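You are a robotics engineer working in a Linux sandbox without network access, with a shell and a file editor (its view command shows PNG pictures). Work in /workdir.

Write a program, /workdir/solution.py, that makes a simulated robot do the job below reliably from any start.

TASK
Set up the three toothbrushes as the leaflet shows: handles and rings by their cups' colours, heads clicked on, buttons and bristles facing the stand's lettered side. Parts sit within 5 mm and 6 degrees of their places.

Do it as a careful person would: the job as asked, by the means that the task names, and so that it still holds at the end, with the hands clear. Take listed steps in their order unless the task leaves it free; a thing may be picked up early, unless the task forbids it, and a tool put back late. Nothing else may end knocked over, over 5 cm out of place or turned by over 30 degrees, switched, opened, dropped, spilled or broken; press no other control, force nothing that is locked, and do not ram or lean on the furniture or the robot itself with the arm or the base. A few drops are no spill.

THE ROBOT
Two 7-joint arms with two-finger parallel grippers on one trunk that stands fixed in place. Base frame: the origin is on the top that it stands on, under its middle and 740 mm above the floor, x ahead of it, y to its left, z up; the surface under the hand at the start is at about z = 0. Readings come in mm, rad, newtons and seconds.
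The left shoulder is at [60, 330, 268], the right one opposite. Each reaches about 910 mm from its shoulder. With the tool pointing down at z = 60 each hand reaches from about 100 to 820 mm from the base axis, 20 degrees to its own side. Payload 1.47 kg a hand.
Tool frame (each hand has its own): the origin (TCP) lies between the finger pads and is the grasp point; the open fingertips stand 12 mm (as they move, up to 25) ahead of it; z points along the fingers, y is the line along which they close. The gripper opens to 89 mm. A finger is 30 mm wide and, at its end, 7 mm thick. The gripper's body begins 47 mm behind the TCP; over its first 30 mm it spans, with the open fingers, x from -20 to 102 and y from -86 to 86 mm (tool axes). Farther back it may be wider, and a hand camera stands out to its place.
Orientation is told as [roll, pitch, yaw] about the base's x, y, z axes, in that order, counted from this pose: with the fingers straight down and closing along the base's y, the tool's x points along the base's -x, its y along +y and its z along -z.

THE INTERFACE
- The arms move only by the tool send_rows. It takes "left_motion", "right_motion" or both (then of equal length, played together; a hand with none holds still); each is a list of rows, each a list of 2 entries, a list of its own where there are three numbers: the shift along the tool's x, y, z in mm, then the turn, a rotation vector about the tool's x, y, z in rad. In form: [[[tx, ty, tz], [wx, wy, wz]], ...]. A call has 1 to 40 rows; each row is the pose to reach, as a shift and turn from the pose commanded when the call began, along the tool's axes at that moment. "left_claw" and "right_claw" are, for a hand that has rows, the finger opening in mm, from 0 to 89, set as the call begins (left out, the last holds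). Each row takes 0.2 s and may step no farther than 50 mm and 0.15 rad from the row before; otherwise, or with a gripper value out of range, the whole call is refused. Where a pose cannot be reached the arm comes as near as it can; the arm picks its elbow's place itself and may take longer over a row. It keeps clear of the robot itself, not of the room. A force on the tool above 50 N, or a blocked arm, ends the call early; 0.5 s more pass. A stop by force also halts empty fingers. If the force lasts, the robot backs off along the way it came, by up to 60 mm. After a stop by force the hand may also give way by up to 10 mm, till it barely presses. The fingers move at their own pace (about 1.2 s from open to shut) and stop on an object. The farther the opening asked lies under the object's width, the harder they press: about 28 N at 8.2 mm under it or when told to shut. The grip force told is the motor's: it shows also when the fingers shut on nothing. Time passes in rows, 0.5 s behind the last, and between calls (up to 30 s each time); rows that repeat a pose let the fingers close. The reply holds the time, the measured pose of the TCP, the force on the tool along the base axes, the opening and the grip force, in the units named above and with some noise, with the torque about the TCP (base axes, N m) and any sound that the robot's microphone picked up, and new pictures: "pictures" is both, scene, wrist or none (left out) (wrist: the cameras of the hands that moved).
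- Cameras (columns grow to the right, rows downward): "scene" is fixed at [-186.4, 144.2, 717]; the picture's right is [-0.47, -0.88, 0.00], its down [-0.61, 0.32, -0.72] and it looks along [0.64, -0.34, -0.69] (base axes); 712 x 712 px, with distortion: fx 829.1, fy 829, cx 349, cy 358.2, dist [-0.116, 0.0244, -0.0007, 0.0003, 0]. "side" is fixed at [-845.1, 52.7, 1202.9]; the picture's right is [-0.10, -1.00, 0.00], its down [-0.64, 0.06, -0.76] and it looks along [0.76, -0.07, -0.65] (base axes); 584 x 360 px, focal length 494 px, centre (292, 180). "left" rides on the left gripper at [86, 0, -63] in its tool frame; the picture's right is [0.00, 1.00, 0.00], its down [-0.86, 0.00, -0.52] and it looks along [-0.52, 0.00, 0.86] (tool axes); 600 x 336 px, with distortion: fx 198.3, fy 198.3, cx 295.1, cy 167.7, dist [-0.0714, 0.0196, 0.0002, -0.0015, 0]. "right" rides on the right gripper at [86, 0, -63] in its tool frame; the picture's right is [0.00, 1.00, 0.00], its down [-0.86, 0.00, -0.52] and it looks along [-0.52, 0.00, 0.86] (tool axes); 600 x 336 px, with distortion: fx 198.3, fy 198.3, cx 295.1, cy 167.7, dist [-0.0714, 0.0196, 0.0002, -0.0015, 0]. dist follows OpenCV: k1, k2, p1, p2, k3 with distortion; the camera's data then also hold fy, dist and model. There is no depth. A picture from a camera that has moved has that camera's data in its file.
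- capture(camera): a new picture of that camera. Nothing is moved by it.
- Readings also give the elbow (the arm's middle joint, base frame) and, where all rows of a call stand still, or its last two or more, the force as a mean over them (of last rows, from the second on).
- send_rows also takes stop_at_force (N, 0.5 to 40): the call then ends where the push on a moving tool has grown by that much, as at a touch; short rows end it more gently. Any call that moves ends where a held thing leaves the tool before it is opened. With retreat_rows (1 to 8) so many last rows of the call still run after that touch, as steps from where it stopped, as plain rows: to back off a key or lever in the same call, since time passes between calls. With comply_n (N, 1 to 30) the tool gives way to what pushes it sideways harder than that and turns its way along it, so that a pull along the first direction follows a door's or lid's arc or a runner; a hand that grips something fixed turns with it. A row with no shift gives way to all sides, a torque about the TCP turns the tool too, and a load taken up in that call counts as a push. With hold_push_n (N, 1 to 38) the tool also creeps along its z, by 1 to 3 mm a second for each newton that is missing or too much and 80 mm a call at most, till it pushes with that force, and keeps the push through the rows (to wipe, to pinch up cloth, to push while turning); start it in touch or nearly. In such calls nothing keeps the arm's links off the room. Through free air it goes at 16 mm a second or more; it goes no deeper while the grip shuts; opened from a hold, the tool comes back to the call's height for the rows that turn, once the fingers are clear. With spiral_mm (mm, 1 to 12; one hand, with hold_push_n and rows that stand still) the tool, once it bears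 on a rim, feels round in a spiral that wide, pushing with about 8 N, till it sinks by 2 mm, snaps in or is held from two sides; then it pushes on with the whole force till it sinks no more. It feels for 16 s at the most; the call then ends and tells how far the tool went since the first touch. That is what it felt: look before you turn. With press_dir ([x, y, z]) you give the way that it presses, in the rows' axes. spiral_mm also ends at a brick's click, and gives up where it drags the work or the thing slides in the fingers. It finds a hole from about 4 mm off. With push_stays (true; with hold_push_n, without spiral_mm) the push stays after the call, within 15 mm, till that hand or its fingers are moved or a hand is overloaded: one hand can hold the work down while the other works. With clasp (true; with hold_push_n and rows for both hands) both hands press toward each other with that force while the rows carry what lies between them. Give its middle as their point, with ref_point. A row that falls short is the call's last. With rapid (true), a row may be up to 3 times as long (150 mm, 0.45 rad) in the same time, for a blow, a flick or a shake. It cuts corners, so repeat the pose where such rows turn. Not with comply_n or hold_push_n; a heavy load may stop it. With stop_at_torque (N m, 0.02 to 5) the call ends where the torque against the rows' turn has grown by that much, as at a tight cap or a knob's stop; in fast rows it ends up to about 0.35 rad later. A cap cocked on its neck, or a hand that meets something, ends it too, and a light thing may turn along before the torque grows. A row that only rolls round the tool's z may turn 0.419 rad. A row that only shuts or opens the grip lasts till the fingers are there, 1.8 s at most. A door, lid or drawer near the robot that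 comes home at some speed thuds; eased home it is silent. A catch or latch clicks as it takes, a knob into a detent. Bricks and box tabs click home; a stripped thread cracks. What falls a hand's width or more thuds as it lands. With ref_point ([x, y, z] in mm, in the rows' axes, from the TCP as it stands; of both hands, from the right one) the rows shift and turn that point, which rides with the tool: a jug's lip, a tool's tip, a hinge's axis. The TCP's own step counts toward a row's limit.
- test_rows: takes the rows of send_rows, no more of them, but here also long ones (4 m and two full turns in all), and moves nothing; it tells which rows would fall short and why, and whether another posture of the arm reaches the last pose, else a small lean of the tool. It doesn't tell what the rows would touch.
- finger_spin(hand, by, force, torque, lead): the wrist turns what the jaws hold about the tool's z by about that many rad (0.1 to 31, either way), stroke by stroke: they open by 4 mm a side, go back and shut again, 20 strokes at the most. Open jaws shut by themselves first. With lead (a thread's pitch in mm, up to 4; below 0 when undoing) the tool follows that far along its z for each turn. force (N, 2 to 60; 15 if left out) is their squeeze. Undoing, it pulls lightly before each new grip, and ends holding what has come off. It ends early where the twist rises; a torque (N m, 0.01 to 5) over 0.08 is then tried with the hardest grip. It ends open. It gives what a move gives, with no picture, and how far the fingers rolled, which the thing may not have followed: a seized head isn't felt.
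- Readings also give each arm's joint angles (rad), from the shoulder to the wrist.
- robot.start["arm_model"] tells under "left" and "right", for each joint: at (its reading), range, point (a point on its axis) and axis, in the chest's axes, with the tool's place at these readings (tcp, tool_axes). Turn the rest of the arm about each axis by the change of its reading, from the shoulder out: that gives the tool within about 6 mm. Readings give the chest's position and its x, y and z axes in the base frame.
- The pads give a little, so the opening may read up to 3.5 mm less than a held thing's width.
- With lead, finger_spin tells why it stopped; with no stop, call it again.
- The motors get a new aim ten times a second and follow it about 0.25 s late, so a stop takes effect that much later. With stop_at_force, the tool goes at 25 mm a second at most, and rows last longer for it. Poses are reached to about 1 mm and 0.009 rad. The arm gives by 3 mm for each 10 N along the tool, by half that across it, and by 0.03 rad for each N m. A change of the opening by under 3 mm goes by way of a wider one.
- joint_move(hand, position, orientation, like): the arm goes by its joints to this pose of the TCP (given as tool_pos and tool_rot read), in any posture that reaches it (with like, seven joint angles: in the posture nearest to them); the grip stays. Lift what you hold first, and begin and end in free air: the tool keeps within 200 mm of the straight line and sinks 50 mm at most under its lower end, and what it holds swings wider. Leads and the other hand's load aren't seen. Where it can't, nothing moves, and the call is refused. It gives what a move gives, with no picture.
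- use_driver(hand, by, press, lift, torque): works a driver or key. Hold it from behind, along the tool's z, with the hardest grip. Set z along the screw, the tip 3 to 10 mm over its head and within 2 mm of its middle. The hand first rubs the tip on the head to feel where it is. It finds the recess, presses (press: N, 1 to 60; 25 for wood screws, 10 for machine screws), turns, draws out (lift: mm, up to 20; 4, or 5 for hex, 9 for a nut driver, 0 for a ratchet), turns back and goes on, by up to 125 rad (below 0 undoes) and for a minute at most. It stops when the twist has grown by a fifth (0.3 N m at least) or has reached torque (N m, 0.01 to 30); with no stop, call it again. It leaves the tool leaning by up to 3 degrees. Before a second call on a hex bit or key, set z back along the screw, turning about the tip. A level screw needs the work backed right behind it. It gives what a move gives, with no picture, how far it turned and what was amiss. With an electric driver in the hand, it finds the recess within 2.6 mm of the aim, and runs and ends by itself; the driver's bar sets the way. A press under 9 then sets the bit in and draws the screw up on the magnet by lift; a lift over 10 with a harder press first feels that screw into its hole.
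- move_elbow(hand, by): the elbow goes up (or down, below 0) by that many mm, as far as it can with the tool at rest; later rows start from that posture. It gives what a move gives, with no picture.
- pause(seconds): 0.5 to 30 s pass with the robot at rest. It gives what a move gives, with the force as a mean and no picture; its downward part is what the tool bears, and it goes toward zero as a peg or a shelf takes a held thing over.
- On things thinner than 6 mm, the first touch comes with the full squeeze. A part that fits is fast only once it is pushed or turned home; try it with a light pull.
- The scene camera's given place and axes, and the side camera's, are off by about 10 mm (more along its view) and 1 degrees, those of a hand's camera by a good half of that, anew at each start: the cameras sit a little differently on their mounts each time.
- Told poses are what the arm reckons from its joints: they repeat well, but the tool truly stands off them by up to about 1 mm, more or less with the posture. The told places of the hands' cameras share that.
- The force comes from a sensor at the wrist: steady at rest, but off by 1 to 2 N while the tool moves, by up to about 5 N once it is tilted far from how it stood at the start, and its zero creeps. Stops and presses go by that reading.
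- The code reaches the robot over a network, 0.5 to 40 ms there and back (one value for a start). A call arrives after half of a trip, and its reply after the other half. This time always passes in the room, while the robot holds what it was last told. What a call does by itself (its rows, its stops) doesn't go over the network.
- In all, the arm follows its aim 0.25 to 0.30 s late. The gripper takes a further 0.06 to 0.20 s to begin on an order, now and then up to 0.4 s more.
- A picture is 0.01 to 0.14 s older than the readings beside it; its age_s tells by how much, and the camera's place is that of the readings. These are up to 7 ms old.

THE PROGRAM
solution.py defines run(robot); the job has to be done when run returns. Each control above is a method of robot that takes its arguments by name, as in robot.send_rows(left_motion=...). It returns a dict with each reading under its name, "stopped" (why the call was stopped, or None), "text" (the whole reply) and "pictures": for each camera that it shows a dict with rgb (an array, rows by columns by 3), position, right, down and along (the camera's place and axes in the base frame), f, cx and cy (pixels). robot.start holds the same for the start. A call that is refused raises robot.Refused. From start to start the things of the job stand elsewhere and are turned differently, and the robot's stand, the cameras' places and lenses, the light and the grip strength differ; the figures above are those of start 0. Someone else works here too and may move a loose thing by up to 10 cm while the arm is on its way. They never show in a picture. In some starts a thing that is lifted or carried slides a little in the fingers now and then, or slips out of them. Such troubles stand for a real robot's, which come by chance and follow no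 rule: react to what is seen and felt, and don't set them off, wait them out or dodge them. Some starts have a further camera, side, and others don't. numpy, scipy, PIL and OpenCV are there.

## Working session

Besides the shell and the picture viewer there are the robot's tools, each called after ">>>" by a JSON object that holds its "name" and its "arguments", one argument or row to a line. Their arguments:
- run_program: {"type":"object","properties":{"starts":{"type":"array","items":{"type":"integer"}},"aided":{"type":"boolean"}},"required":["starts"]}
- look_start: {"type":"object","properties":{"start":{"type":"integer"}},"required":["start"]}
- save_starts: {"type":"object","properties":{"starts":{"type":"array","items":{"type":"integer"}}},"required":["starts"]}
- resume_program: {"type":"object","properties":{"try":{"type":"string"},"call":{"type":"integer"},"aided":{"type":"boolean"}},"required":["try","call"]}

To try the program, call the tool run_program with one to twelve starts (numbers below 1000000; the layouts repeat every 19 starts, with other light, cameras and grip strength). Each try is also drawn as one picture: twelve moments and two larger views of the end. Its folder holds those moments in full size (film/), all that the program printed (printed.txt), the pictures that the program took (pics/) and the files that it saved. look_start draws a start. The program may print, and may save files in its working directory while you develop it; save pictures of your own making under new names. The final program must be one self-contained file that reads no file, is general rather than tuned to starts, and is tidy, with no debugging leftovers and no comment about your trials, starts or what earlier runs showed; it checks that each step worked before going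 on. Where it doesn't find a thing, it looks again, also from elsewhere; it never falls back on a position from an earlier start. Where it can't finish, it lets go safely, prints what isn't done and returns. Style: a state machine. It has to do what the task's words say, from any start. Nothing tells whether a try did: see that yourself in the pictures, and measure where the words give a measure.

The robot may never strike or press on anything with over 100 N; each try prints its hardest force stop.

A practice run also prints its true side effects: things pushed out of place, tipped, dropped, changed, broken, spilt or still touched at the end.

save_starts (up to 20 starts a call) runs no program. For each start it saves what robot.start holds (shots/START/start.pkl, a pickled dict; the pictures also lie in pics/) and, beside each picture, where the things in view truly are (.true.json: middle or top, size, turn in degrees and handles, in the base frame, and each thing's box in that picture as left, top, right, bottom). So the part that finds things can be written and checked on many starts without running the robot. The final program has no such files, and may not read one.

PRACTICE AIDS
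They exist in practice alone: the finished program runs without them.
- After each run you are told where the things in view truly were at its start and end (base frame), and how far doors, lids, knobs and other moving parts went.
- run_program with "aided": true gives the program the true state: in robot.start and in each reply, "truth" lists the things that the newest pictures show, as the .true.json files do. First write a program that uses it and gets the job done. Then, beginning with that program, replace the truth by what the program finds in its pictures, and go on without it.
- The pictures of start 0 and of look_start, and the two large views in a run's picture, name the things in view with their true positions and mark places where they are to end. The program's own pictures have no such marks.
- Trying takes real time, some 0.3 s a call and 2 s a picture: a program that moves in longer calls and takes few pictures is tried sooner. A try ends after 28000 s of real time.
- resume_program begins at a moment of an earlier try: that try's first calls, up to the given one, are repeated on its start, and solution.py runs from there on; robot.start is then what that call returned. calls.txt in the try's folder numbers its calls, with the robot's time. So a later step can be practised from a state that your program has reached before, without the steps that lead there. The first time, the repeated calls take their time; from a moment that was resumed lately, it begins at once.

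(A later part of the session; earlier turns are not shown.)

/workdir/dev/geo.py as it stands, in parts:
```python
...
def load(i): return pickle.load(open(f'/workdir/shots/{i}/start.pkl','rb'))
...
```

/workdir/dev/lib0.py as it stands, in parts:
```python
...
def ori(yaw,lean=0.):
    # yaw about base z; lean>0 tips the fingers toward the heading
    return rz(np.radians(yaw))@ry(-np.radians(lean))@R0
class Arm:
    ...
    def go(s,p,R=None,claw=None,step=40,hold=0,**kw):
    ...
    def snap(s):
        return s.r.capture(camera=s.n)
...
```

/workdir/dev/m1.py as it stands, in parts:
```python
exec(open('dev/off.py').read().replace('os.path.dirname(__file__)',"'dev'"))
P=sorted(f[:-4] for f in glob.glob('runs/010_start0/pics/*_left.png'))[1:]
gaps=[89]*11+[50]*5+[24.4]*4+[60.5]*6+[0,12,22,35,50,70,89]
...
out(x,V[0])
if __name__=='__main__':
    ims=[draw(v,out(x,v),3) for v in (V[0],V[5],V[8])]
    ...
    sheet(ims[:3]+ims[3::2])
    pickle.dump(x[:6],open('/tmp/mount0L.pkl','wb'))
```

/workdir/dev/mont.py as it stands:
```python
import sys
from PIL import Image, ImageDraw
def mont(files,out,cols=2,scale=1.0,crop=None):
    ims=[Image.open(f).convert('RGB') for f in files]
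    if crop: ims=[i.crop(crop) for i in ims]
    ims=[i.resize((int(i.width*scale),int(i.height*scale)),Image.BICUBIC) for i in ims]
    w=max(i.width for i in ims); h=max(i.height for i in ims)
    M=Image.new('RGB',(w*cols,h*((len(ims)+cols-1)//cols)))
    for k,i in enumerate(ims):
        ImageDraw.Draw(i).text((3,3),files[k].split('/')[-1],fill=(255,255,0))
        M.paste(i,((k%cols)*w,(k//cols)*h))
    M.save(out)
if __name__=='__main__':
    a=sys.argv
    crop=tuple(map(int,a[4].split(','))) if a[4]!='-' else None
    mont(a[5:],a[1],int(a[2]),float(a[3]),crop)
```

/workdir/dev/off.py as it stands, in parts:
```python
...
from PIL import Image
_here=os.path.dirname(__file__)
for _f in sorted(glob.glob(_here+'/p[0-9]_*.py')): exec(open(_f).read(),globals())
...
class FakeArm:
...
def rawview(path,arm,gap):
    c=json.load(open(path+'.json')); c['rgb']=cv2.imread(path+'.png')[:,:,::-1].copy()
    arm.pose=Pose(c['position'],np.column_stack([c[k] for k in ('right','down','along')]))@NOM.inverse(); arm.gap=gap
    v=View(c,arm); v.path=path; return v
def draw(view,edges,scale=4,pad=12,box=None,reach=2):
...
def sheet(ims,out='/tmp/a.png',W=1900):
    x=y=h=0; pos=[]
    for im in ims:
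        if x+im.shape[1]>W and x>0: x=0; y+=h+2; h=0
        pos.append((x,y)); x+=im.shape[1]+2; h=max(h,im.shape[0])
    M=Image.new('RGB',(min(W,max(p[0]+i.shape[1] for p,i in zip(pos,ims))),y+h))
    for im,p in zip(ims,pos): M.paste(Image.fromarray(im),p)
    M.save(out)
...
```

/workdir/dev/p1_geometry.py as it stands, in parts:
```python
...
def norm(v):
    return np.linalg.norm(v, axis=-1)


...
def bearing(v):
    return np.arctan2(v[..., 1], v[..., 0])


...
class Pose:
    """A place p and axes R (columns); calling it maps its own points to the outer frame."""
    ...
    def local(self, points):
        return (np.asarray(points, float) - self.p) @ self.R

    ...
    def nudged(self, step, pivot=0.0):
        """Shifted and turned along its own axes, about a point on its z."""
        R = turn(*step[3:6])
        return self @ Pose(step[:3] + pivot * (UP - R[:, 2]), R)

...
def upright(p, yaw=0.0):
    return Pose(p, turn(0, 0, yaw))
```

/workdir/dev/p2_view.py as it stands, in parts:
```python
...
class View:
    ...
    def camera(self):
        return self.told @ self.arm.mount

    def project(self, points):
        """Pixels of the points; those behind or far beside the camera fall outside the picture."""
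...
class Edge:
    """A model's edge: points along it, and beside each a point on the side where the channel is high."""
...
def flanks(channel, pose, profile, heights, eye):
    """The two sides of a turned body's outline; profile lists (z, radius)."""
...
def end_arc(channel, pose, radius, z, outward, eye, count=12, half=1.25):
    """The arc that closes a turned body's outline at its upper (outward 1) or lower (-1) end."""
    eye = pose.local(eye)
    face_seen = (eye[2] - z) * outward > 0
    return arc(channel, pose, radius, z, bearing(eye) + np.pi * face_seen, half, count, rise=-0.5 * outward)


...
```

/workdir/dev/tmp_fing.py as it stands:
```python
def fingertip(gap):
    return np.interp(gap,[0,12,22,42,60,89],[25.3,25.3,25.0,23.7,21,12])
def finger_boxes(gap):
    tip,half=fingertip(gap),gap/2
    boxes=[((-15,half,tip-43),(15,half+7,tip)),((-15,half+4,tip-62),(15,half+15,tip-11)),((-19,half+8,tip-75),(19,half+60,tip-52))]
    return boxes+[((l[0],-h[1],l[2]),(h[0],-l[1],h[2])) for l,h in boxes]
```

View /tmp/a.png

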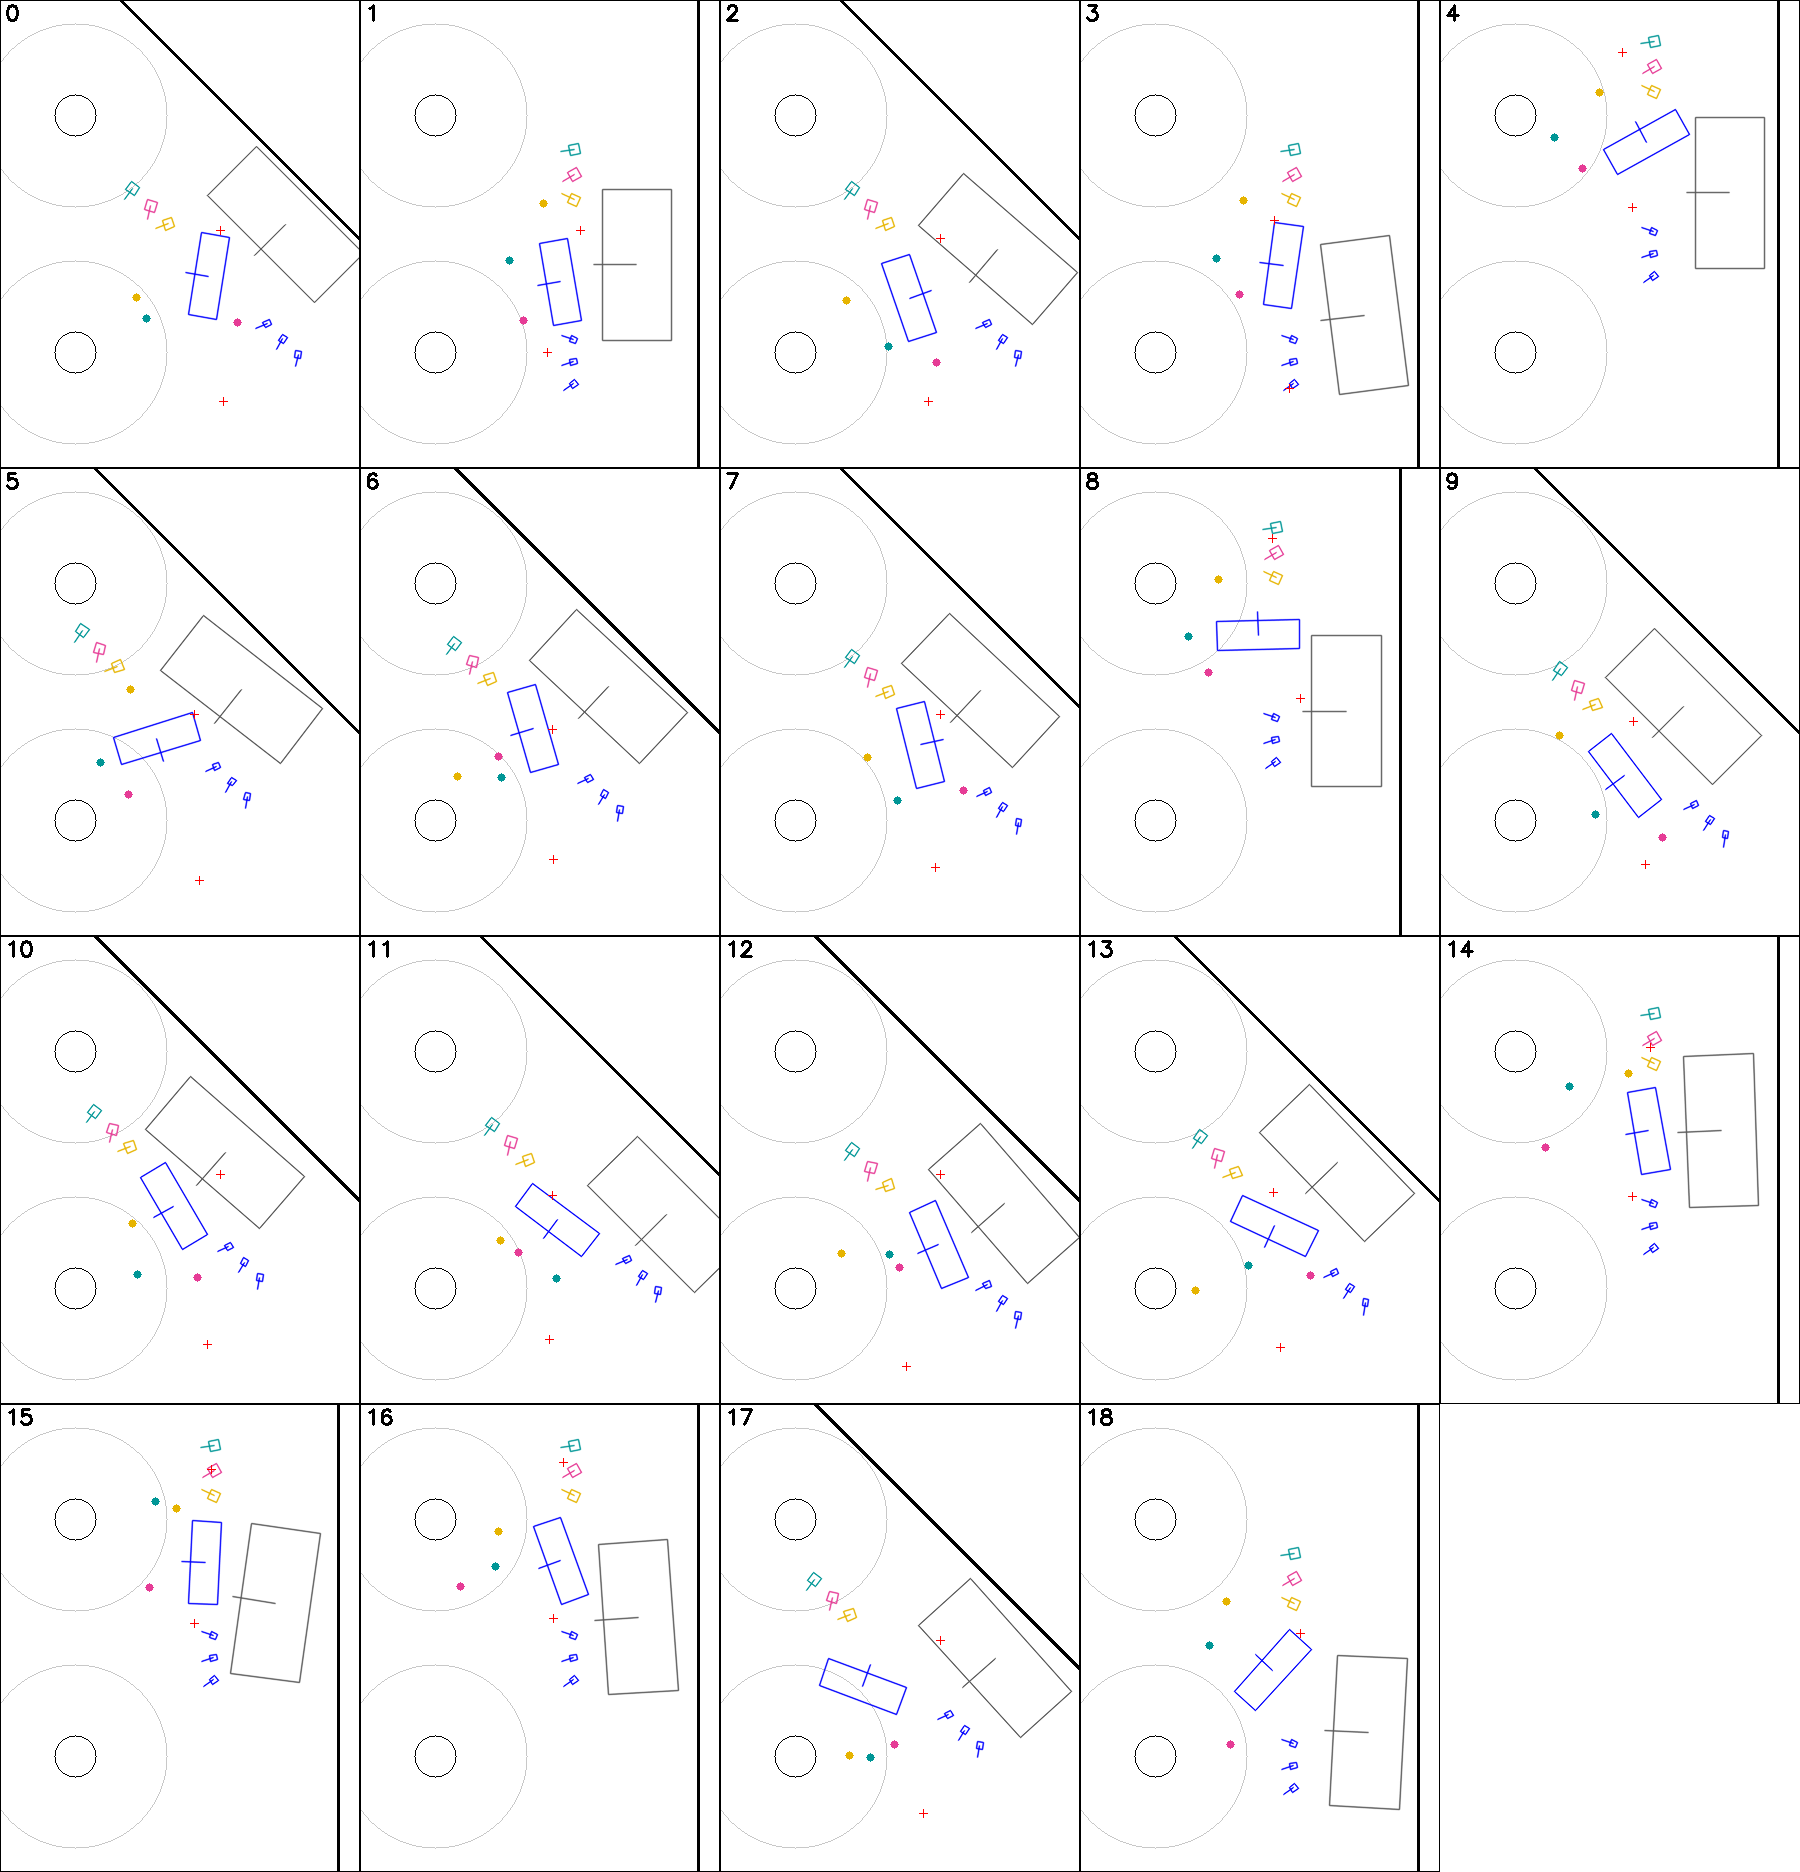

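```bash
cd /workdir; cat > dev/m2.py <<'EOF'
exec(open('dev/off.py').read().replace('os.path.dirname(__file__)',"'dev'"))
P=sorted(f[:-4] for f in glob.glob('runs/010_start0/pics/*_left.png'))[1:]
gaps=[89]*11+[50]*5+[24.4]*4+[60.5]*6+[0,12,22,35,50,70,89]
arm=FakeArm(); V=[rawview(p,arm,g) for p,g in zip(P,gaps)]
arm.mount=Pose().nudged(pickle.load(open('/tmp/mount0L.pkl','rb'))); arm.calibrated=True
H=upright([318,28,5],rad(-70))
if __name__=='__main__':
    ims=[]
    for v in V[10:26]:
        c=v.project(H(np.array([[0,0,0],[0,0,166.]]))); m=c.mean(0)
        lo=np.clip(m-[60,84],0,[480,168]).astype(int)
        ims.append(draw(v,[],2,box=(lo[0],lo[1],lo[0]+120,lo[1]+168)))
    sheet(ims,W=1950)
EOF
python3 dev/m2.py
```

```text
(no output)
```

View /tmp/a.png

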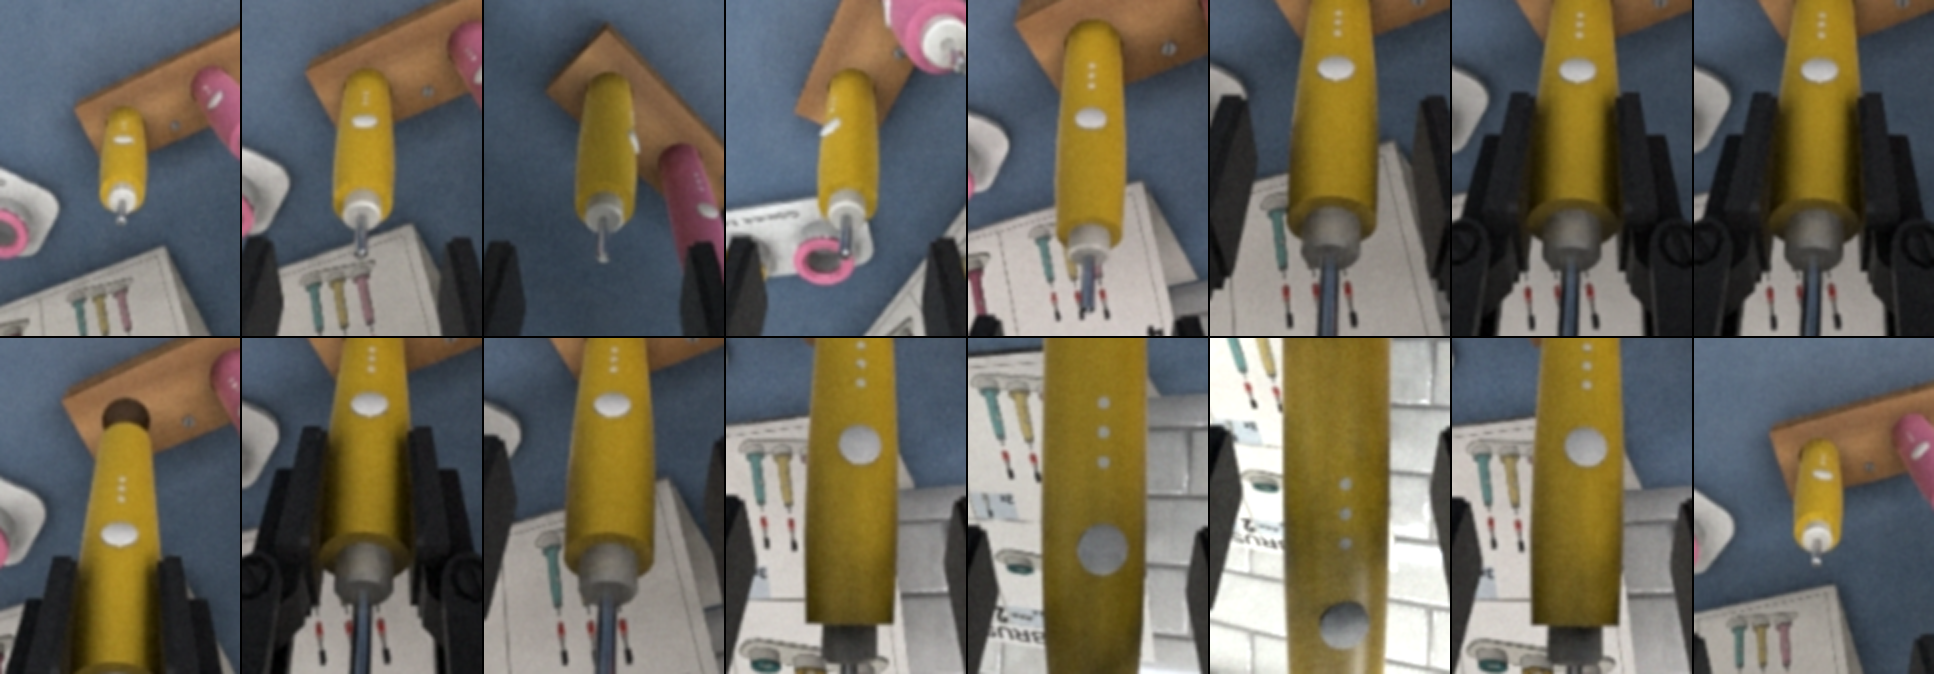

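```bash
cd /workdir; cat > dev/m3.py <<'EOF'
exec(open('dev/m2.py').read().split("if __name__")[0])
Z=[0,20,40,60,80,95,110,125,138]
def handle(pose,v,sh):
    eye=v.camera.p
    prof=np.column_stack([Z,np.array([13.5,13.5,13.5,13.5,13.3,13,12.5,11.5,10.5])+sh[:9]])
    E=flanks('yellow',pose,prof,np.arange(22,136,4.),eye)
    a=np.linspace(0,2*np.pi,16,endpoint=False)
    def ring(r,z,d): return pose(np.column_stack([r*np.cos(a),-d+0*a,z+r*np.sin(a)]))
    e=pose.local(eye)
    E.append(Edge('yellow',ring(6.3+sh[9],91+sh[10],13.5+sh[11]),ring(7+sh[9],91+sh[10],13.5+sh[11]),-e[1]>0.7*norm(e[:2])))
    E.append(end_arc('yellow',pose,prof[-1,1],138+sh[12],1,eye,count=6,half=.3) if abs(e[2]-138)<10 else arc('yellow',pose,6.8+sh[13],138+sh[12],bearing(e),1.0,6,hole=True))
    return E
def out(x,v):
    k=V.index(v); return handle(H.nudged(x[:6] if k<16 else x[6:12],80),v,x[12:])
W=V[10:16]+V[20:26]
x,q=fit(out,W,[2,2,.001,.01,.01,.05]*2+[1.5]*9+[1,3,1,1,1],reaches=(5,3,2,2,2)); print(x[:3],np.degrees(x[3:6]),x[6:9],np.degrees(x[9:12]),q)
print(np.array([13.5,13.5,13.5,13.5,13.3,13,12.5,11.5,10.5])+x[12:21], x[21:]+[6.3,91,13.5,138,6.8])
sheet([draw(v,out(x,v),4) for v in (W[1],W[2],W[4],W[5],W[7],W[8],W[9])])
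EOF
python3 dev/m3.py
```

```text
[-0.23 -0.02  0.  ] [ 0.02 -0.04 -0.31] [-1.2  -0.23  0.  ] [-0.03 -0.02  0.08] [1.   0.99 0.92 0.88 1.   0.97 0.97 0.99 0.9  0.88 0.97 1.  ]
[13.5  13.61 13.65 13.66 13.79 13.51 13.04 11.93 10.96] [  6.06  94.    14.03 138.06   7.38]
```

View /tmp/a.png

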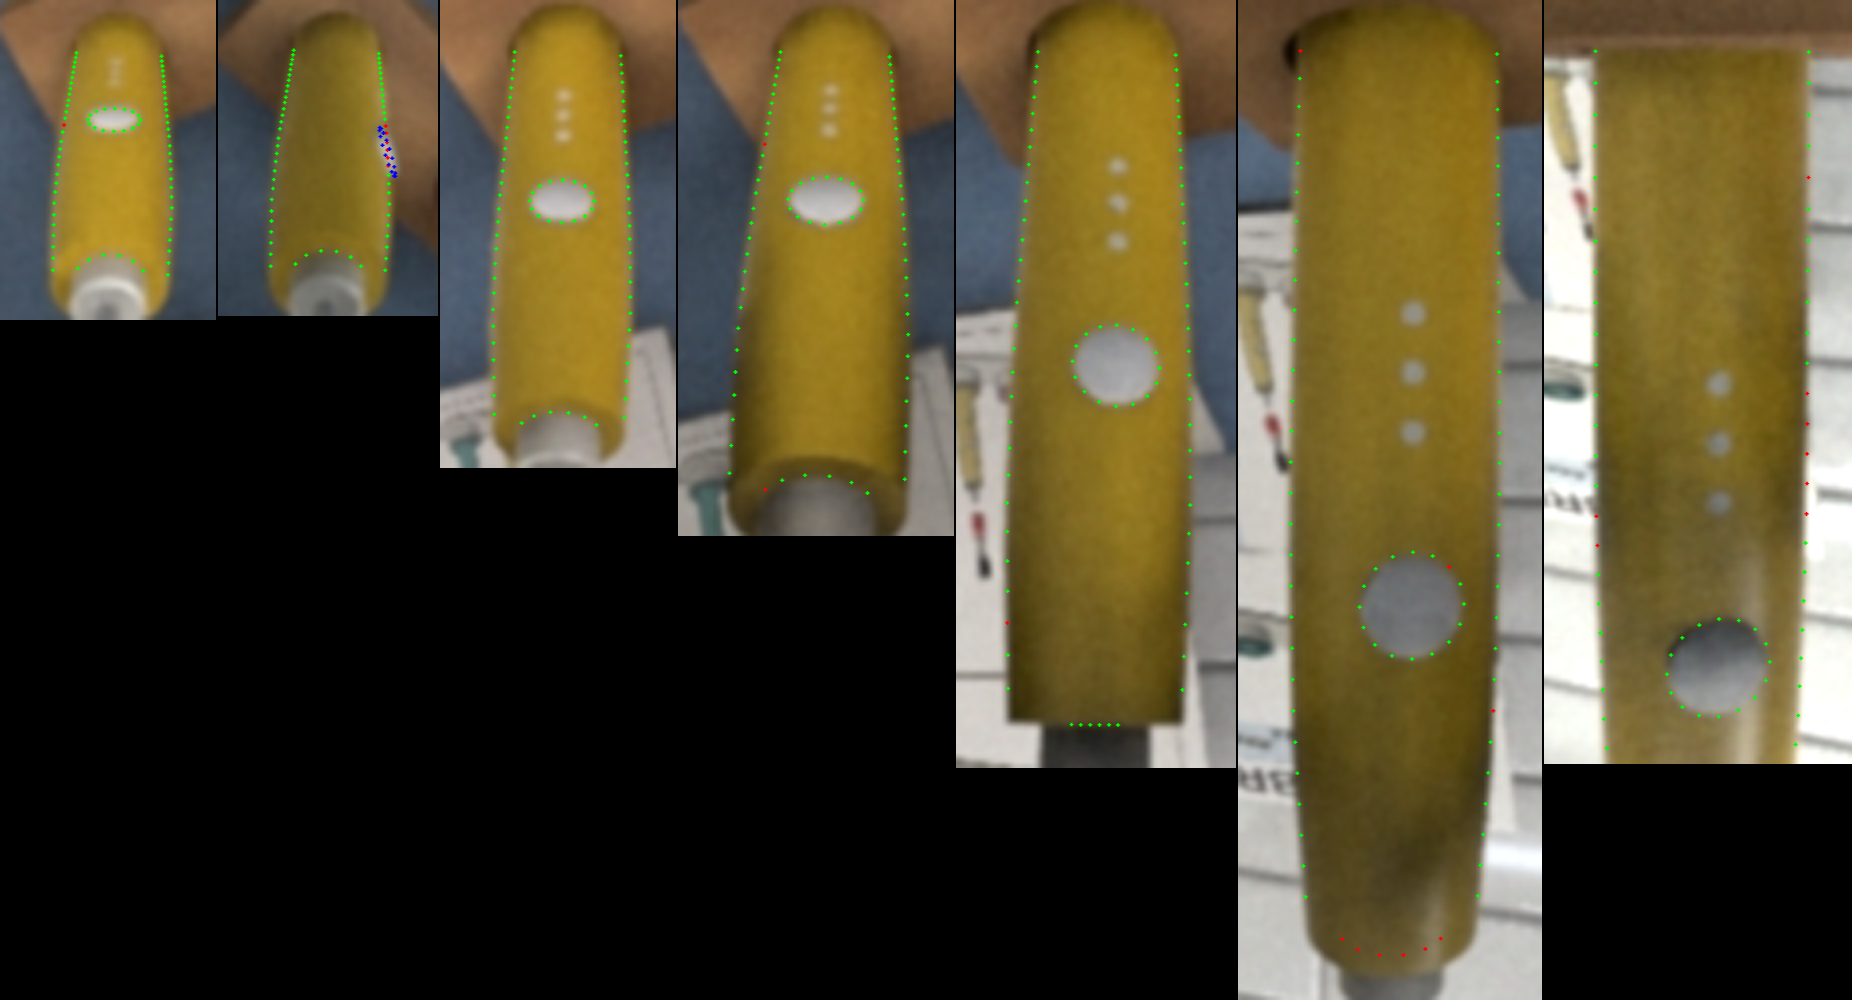

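```bash
cd /workdir; cp dev/lib0.py solution.py; cat >> solution.py <<'EOF'
def run(robot):
    L=Arm(robot,'left'); A=Arm(robot,'right')
    L.go([260,313,330],ori(0))
    A.go([430,-200,300],ori(0))
    def look(a,p,hd,ln=0,claw=None):
        a.go(p,ori(hd,ln),claw=claw,hold=1); a.snap()
    for hd in (0,-60,-120,-180): look(A,[400,-117,150],hd)
    for p,hd,ln in (([400,-117,90],-180,0),([420,-150,150],-90,-20),([380,-117,90],0,0),([330,-117,250],0,0)): look(A,p,hd,ln)
    look(A,[511,-245,150],-30,0,42); look(A,[511,-245,80],-30); look(A,[511,-245,45],-30); A.go([511,-245,150])
    A.go([511,-245,150],ori(0))
    h=[636,-291]
    look(A,h+[180],15,0,40); look(A,h+[130],15); look(A,h+[130],0)
EOF
python3 - <<'EOF'
import pickle,numpy as np
s=pickle.load(open('/workdir/shots/0/start.pkl','rb'))
import pprint
print(s.keys())
for k,v in s['arm_model']['right'].items() if isinstance(s['arm_model']['right'],dict) else enumerate(s['arm_model']['right']): print(k,v)
print(s['text'][:200])
EOF
cat runs/007_start0/printed.txt | cut -c1-170 | sed -n 1,200p | grep -v TRUE | tail -42
```

```text
dict_keys(['stopped', 'text', 'time', 'left_tool_pos', 'left_tool_rot', 'left_ft_force', 'left_torque', 'left_finger_gap', 'left_grip_force', 'left_joint angles', 'left_elbow', 'right_tool_pos', 'right_tool_rot', 'right_ft_force', 'right_torque', 'right_finger_gap', 'right_grip_force', 'right_joint angles', 'right_elbow', 'chest position', 'chest axes', 'pictures', 'arm_model'])
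at [-1.18752, -0.22078, 0.80041, 2.07467, 0.1686, 1.22732, 2.68519]
range [[-3.05433, 3.05433], [-2.02458, 2.05949], [-3.05433, 3.05433], [-0.05236, 3.15905], [-3.05433, 3.05433], [-1.65806, 3.10669], [-3.05433, 3.05433]]
point [[60.0, -330.0, 0.0], [60.0, -330.0, 0.0], [36.0, -270.5, 285.9], [84.3, -289.5, 293.9], [402.5, -431.4, 250.2], [402.5, -431.4, 250.2], [470.7, -464.8, 153.2]]
axis [[0.0, 0.0, 1.0], [0.9275, 0.3739, 0.0], [-0.0819, 0.203, 0.9757], [0.384, 0.9099, -0.1571], [0.8449, -0.4149, -0.3376], [0.4411, 0.8975, 0.0008], [-0.0005, 0.0011, -1.0]]
slides [False, False, False, False, False, False, False]
tcp [470.6, -464.6, 3.4]
tool_axes [[-1.0, 0.0004, 0.0005], [0.0004, 1.0, 0.0011], [-0.0005, 0.0011, -1.0]]
time: 0.0
left_tool_pos: [462.7, 8.7, 316.2]
left_tool_rot: [0.0, 0.0, 0.0]
left_ft_force: [0.0, 0.0, 0.0]
left_torque: [0.0, 0.0, 0.0]
left_finger_gap: 88.8
left_grip_force: 0.0
left_joint angles: [0
r [ 511 -245   60] err [ 0.9 -0.2 -0.4] [0.1 0.1 0.1] F [0.0, 0.3, 0.2] gap 42.3 0.1
r [ 511 -245   28] err [ 0.  -0.2 -0.2] [-0.   0.2  0.1] F [-0.2, 0.1, -0.1] gap 42.3 0.2
r [ 511 -245   15] err [ 0.5 -0.2  8.9] [0.1 0.1 0.1] F [-0.1, 0.0, 0.3] gap 42.3 0.0 stopped in row 5 (right hand): the force on the tool changed by as much as was asked
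r [ 511 -245   24] err [-0.5 -0.2 -0.3] [0.1 0.1 0.1] F [0.3, 0.1, -0.3] gap 42.3 0.0
r [ 511 -245   24] err [-0.2  0.1  1.1] [0.1 0.1 0.1] F [-0.3, 0.5, 2.7] gap 22.4 28.2
r [ 511 -245  230] err [-1.   0.4  0.1] [-0.2 -0.2 -0. ] F [0.2, 0.6, -0.2] gap 22.4 28.1
r [447.7 -43.9 230. ] err [-1.2  0.8  0.7] [-0.2 -0.1 -0.1] F [0.0, 0.1, 0.2] gap 22.4 27.9
r [447.7 -43.9 205. ] err [-0.7  1.  -0.9] [-0.2 -0.1 -0.1] F [0.0, 0.1, 0.0] gap 22.4 27.5
r [447.7 -43.9 160. ] err [-1.5 -0.6 11.1] [-0.2  0.1  0.3] F [0.2, 0.4, 0.8] gap 22.4 28.0 stopped in row 13 (right hand): the force on the tool changed by as much as wa
r [446.2 -44.5 171.1] err [-0.5  0.7  0.1] [0. 0. 0.] F [-0.5, -0.1, 0.0] gap 41.7 0.0
r [447.7 -43.9 230. ] err [-0.3  0.5  0. ] [-0.2  0.   0.3] F [0.3, 0.3, -0.1] gap 41.7 0.1
r [447.4 -43.4 290. ] err [-0.6  0.5 -0.4] [-0.2  0.   0.3] F [0.0, -0.2, 0.1] gap 41.7 0.0
r [ 592 -248  290] err [0.8 1.3 0.2] [-0.1  0.4  0.3] F [0.2, 0.0, -0.2] gap 35.3 0.1
r [ 592 -248  130] err [ 0.1  0.8 -0.1] [-0.1  0.2  0.3] F [-0.3, 0.0, 0.1] gap 35.3 0.1
r [ 592 -248   63] err [-0.3  1.1  0. ] [-0.1  0.2  0.3] F [0.1, 0.0, -0.3] gap 35.3 0.1
r [ 592 -248   63] err [-0.3  0.9  0.3] [-0.1  0.2  0.3] F [-0.1, 0.5, 0.0] gap 35.3 0.1
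r [ 592 -248   63] err [-0.2  0.7  0.2] [-0.3  0.1  0.3] F [0.1, -0.9, 0.3] gap 11.5 28.7
r [ 592 -248  100] err [ 0.6  0.6 -0.1] [-0.1  0.2  0.3] F [0.1, 0.4, 0.1] gap 11.5 27.9
r [ 592 -248  260] err [0.3 1.8 0.3] [-0.2  0.2  0.3] F [0.2, -0.3, -0.4] gap 11.5 28.2
r [447.7 -43.9 260. ] err [-0.9  0.9 -0.2] [-0.3  0.   0.3] F [0.2, 0.4, 0.2] gap 11.5 28.1
r [447.7 -43.9 232. ] err [-0.7  1.  -0.1] [-0.3 -0.1  0.4] F [-0.1, -0.1, 0.2] gap 11.5 28.2
r [447.7 -43.9 226. ] err [-0.4  0.7 -0.4] [-0.3  0.   0.4] F [0.1, 0.0, -0.3] gap 11.5 28.0
r [447.7 -43.9 224. ] err [-0.4  1.  -0.4] [-0.3  0.   0.4] F [0.2, 0.2, 0.1] gap 11.5 27.9
r [447.7 -43.9 222. ] err [-0.4  0.8  0.2] [-0.3  0.   0.4] F [-0.3, 0.0, 1.4] gap 11.5 28.1
r [447.7 -43.9 220. ] err [-0.5  0.8  0.2] [-0.3  0.   0.4] F [-0.2, 0.2, 0.2] gap 11.5 27.5
r [447.7 -43.9 218. ] err [-0.7  0.8  0.5] [-0.3  0.   0.4] F [0.0, 0.5, 1.7] gap 11.5 27.7
r [447.7 -43.9 216. ] err [-0.5  0.7  1.3] [-0.3 -0.1  0.3] F [-0.3, 0.2, 3.6] gap 11.5 27.3
r [447.7 -43.9 214. ] err [-0.5  1.   1.3] [-0.3 -0.1  0.3] F [-0.4, 0.1, 2.9] gap 11.5 27.7
r [447.7 -43.9 212. ] err [-0.4  0.7  1. ] [-0.3 -0.1  0.3] F [-0.2, 0.0, 3.2] gap 11.5 28.0
r [447.7 -43.9 210. ] err [-0.3  0.8  1.8] [-0.3 -0.1  0.3] F [-0.8, 0.3, 4.3] gap 11.5 28.1
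r [447.7 -43.9 208. ] err [-0.4  0.7  2.8] [-0.2 -0.1  0.3] F [-0.7, 0.3, 6.6] gap 11.5 28.0
r [447.7 -43.9 206. ] err [-0.4  1.1  4.6] [-0.2 -0.1  0.3] F [-1.2, 0.3, 9.0] gap 11.5 27.8
r [447.7 -43.9 204. ] err [-0.4  1.1  5.8] [-0.2 -0.3  0.3] F [-0.9, 0.0, 10.7] gap 11.5 28.0
r [447.7 -43.9 202. ] err [-0.2  1.3  4.5] [-0.2 -0.1  0.3] F [-1.0, 0.0, 9.5] gap 11.5 28.1 heard: snap
r [447.7 -43.9 200. ] err [-0.3  0.9  5.7] [-0.2 -0.3  0.4] F [-1.3, 0.2, 11.5] gap 11.5 27.9
r [447.7 -43.9 198. ] err [-0.1  1.3  7.6] [-0.2 -0.3  0.4] F [-1.6, -0.1, 14.9] gap 11.5 28.0
r [447.7 -43.9 196. ] err [-0.1  1.4  9.5] [-0.2 -0.4  0.4] F [-1.9, -0.1, 18.2] gap 11.5 28.2
r [447.7 -43.9 194. ] err [-0.3  1.2 11.5] [-0.1 -0.5  0.4] F [-1.9, -0.3, 19.9] gap 11.5 28.3
r [447.7 -43.9 192. ] err [-0.4  1.2 13.4] [-0.1 -0.6  0.4] F [-1.8, 0.1, 23.2] gap 11.5 27.6
r [447.7 -43.9 200. ] err [-0.6  0.8  5.5] [-0.2 -0.3  0.4] F [-0.9, 0.5, 11.3] gap 11.5 28.1
r [447.7 -43.9 200. ] err [-0.7  0.8  5.6] [-0.1 -0.2  0.4] F [-0.3, 0.1, 0.1] gap 35.3 0.0
r [447.7 -43.9 290. ] err [ 0.   0.5 -0.2] [-0.2 -0.3  0.4] F [0.1, 0.3, -0.4] gap 35.3 0.0
```

```bash
cd /workdir; cat > dev/m4.py <<'EOF'
exec(open('dev/m2.py').read().split("if __name__")[0])
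import time
full=arm.mount; arm.calibrated=False
S0=upright([430,-117,0],rad(-99))@Pose([0,6,0])
def rims(st,view):
    eye=view.camera.p; E=[]
    for k,c in ((-1,'pink'),(0,'yellow'),(1,'teal')):
        cup=st@Pose([k*76,0,0]); e=cup.local(eye); b=bearing(e)
        E+=[end_arc(c,cup,24.4,33,1,eye),end_arc(c,cup,24.7,30.1,-1,eye)]
        a=arc(c,cup,14.7,29.8,b,1.25,10,hole=True); a.valid=np.full(10,norm(e[:2])<0.8*(e[2]-34))
        E+=[a,arc(c,cup,14.7,29.8,b+np.pi,1.25,10,hole=True)]
    return E
def out(x,v):
    arm.mount=Pose().nudged(x[:6]); return rims(S0.nudged([x[6],x[7],0,0,0,x[8]]),v)
for sub in ([0,1,2,3,4,5,6,7,8,9],[0,2,4],[0,2,4,9],[0,3],[0,3,9],[5,8,9],[5,9,2],[1,4,9],[5,8,9,2],[0,2,4,6,9],[0,1,2],[0,1,9]):
    t=time.time()
    x,q=fit(out,[V[k] for k in sub],[5,5,5,.01,.01,.01,10,10,.05],reaches=(8,6,4,3,2))
    M=Pose().nudged(x[:6])
    T=lambda m,p:(NOM@m)((NOM@full).local(p))-p
    print(sub,x[:3],np.degrees(x[3:6]),'|',T(M,np.array([0,0,20.])),T(M,np.array([0,0,140.])),x[6:8],round(np.degrees(x[8]),2),q.min().round(2),round(time.time()-t,1))
EOF
python3 dev/m4.py
```

```text
[0, 1, 2, 3, 4, 5, 6, 7, 8, 9] [ 3.95 -6.51 -4.18] [ 0.48 -0.25 -0.24] | [-0.2   0.02  0.37] [-0.2  -0.01  0.36] [ 0.55 -0.34] 0.13 0.93 0.5
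[0, 2, 4] [ 3.8  -7.31 -3.98] [ 0.28 -0.21 -0.21] | [ 0.08 -0.05  0.63] [-0.33  0.03  0.63] [ 0.61 -0.42] 0.13 1.0 0.1
[0, 2, 4, 9] [ 4.14 -6.79 -4.01] [ 0.42 -0.31 -0.06] | [-0.14 -0.04  0.56] [-0.26  0.02  0.56] [ 0.72 -0.41] -0.04 1.0 0.2
[0, 3] [ 3.79 -6.74 -4.12] [ 0.42 -0.18 -0.19] | [-0.12 -0.03  0.46] [-0.24  0.12  0.45] [ 0.48 -0.34] 0.1 1.0 0.1
[0, 3, 9] [ 4.2  -6.74 -4.12] [ 0.42 -0.3  -0.07] | [-0.12  0.05  0.45] [-0.23  0.11  0.44] [ 0.58 -0.32] -0.03 1.0 0.1
[5, 8, 9] [ 4.15 -6.62 -4.06] [ 0.44 -0.32 -0.12] | [-0.23 -0.01  0.46] [-0.32 -0.02  0.45] [ 0.71 -0.23] 0.0 0.9 0.1
[5, 9, 2] [ 3.47 -6.73 -4.11] [ 0.41 -0.17 -0.33] | [-0.16 -0.25  0.43] [-0.31 -0.23  0.42] [ 0.34 -0.25] 0.24 0.98 0.1
[1, 4, 9] [ 3.83 -6.74 -4.22] [ 0.44 -0.24 -0.02] | [-0.04 -0.22  0.4 ] [-0.11  0.01  0.39] [ 0.61 -0.48] -0.12 1.0 0.1
[5, 8, 9, 2] [ 3.79 -6.55 -4.07] [ 0.46 -0.24 -0.29] | [-0.26 -0.09  0.45] [-0.3  -0.14  0.45] [ 0.5  -0.32] 0.18 0.93 0.2
[0, 2, 4, 6, 9] [ 4.11 -6.72 -4.09] [ 0.43 -0.28 -0.27] | [-0.15  0.13  0.47] [-0.25  0.02  0.46] [ 0.63 -0.39] 0.17 0.99 0.2
[0, 1, 2] [ 3.63 -6.73 -4.19] [ 0.43 -0.19 -0.2 ] | [-0.08 -0.22  0.4 ] [-0.18 -0.1   0.4 ] [ 0.6  -0.32] 0.13 0.98 0.1
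[0, 1, 9] [ 3.94 -6.86 -4.26] [ 0.43 -0.28 -0.02] | [ 0.08 -0.2   0.4 ] [-0.02 -0.06  0.4 ] [ 0.76 -0.47] -0.08 0.99 0.1
```

```bash
cd /workdir; ls shots/*/pics/*side.png | tr '\n' ' '; python3 dev/mont.py /tmp/a.png 3 1.1 - $(ls shots/*/pics/*side.png | head -6)
```

```text
shots/0/pics/000_side.png shots/1/pics/000_side.png shots/10/pics/000_side.png shots/11/pics/000_side.png shots/12/pics/000_side.png shots/13/pics/000_side.png shots/14/pics/000_side.png shots/15/pics/000_side.png shots/16/pics/000_side.png shots/17/pics/000_side.png shots/18/pics/000_side.png shots/2/pics/000_side.png shots/3/pics/000_side.png shots/4/pics/000_side.png shots/5/pics/000_side.png shots/6/pics/000_side.png shots/7/pics/000_side.png shots/8/pics/000_side.png shots/9/pics/000_side.png 
```

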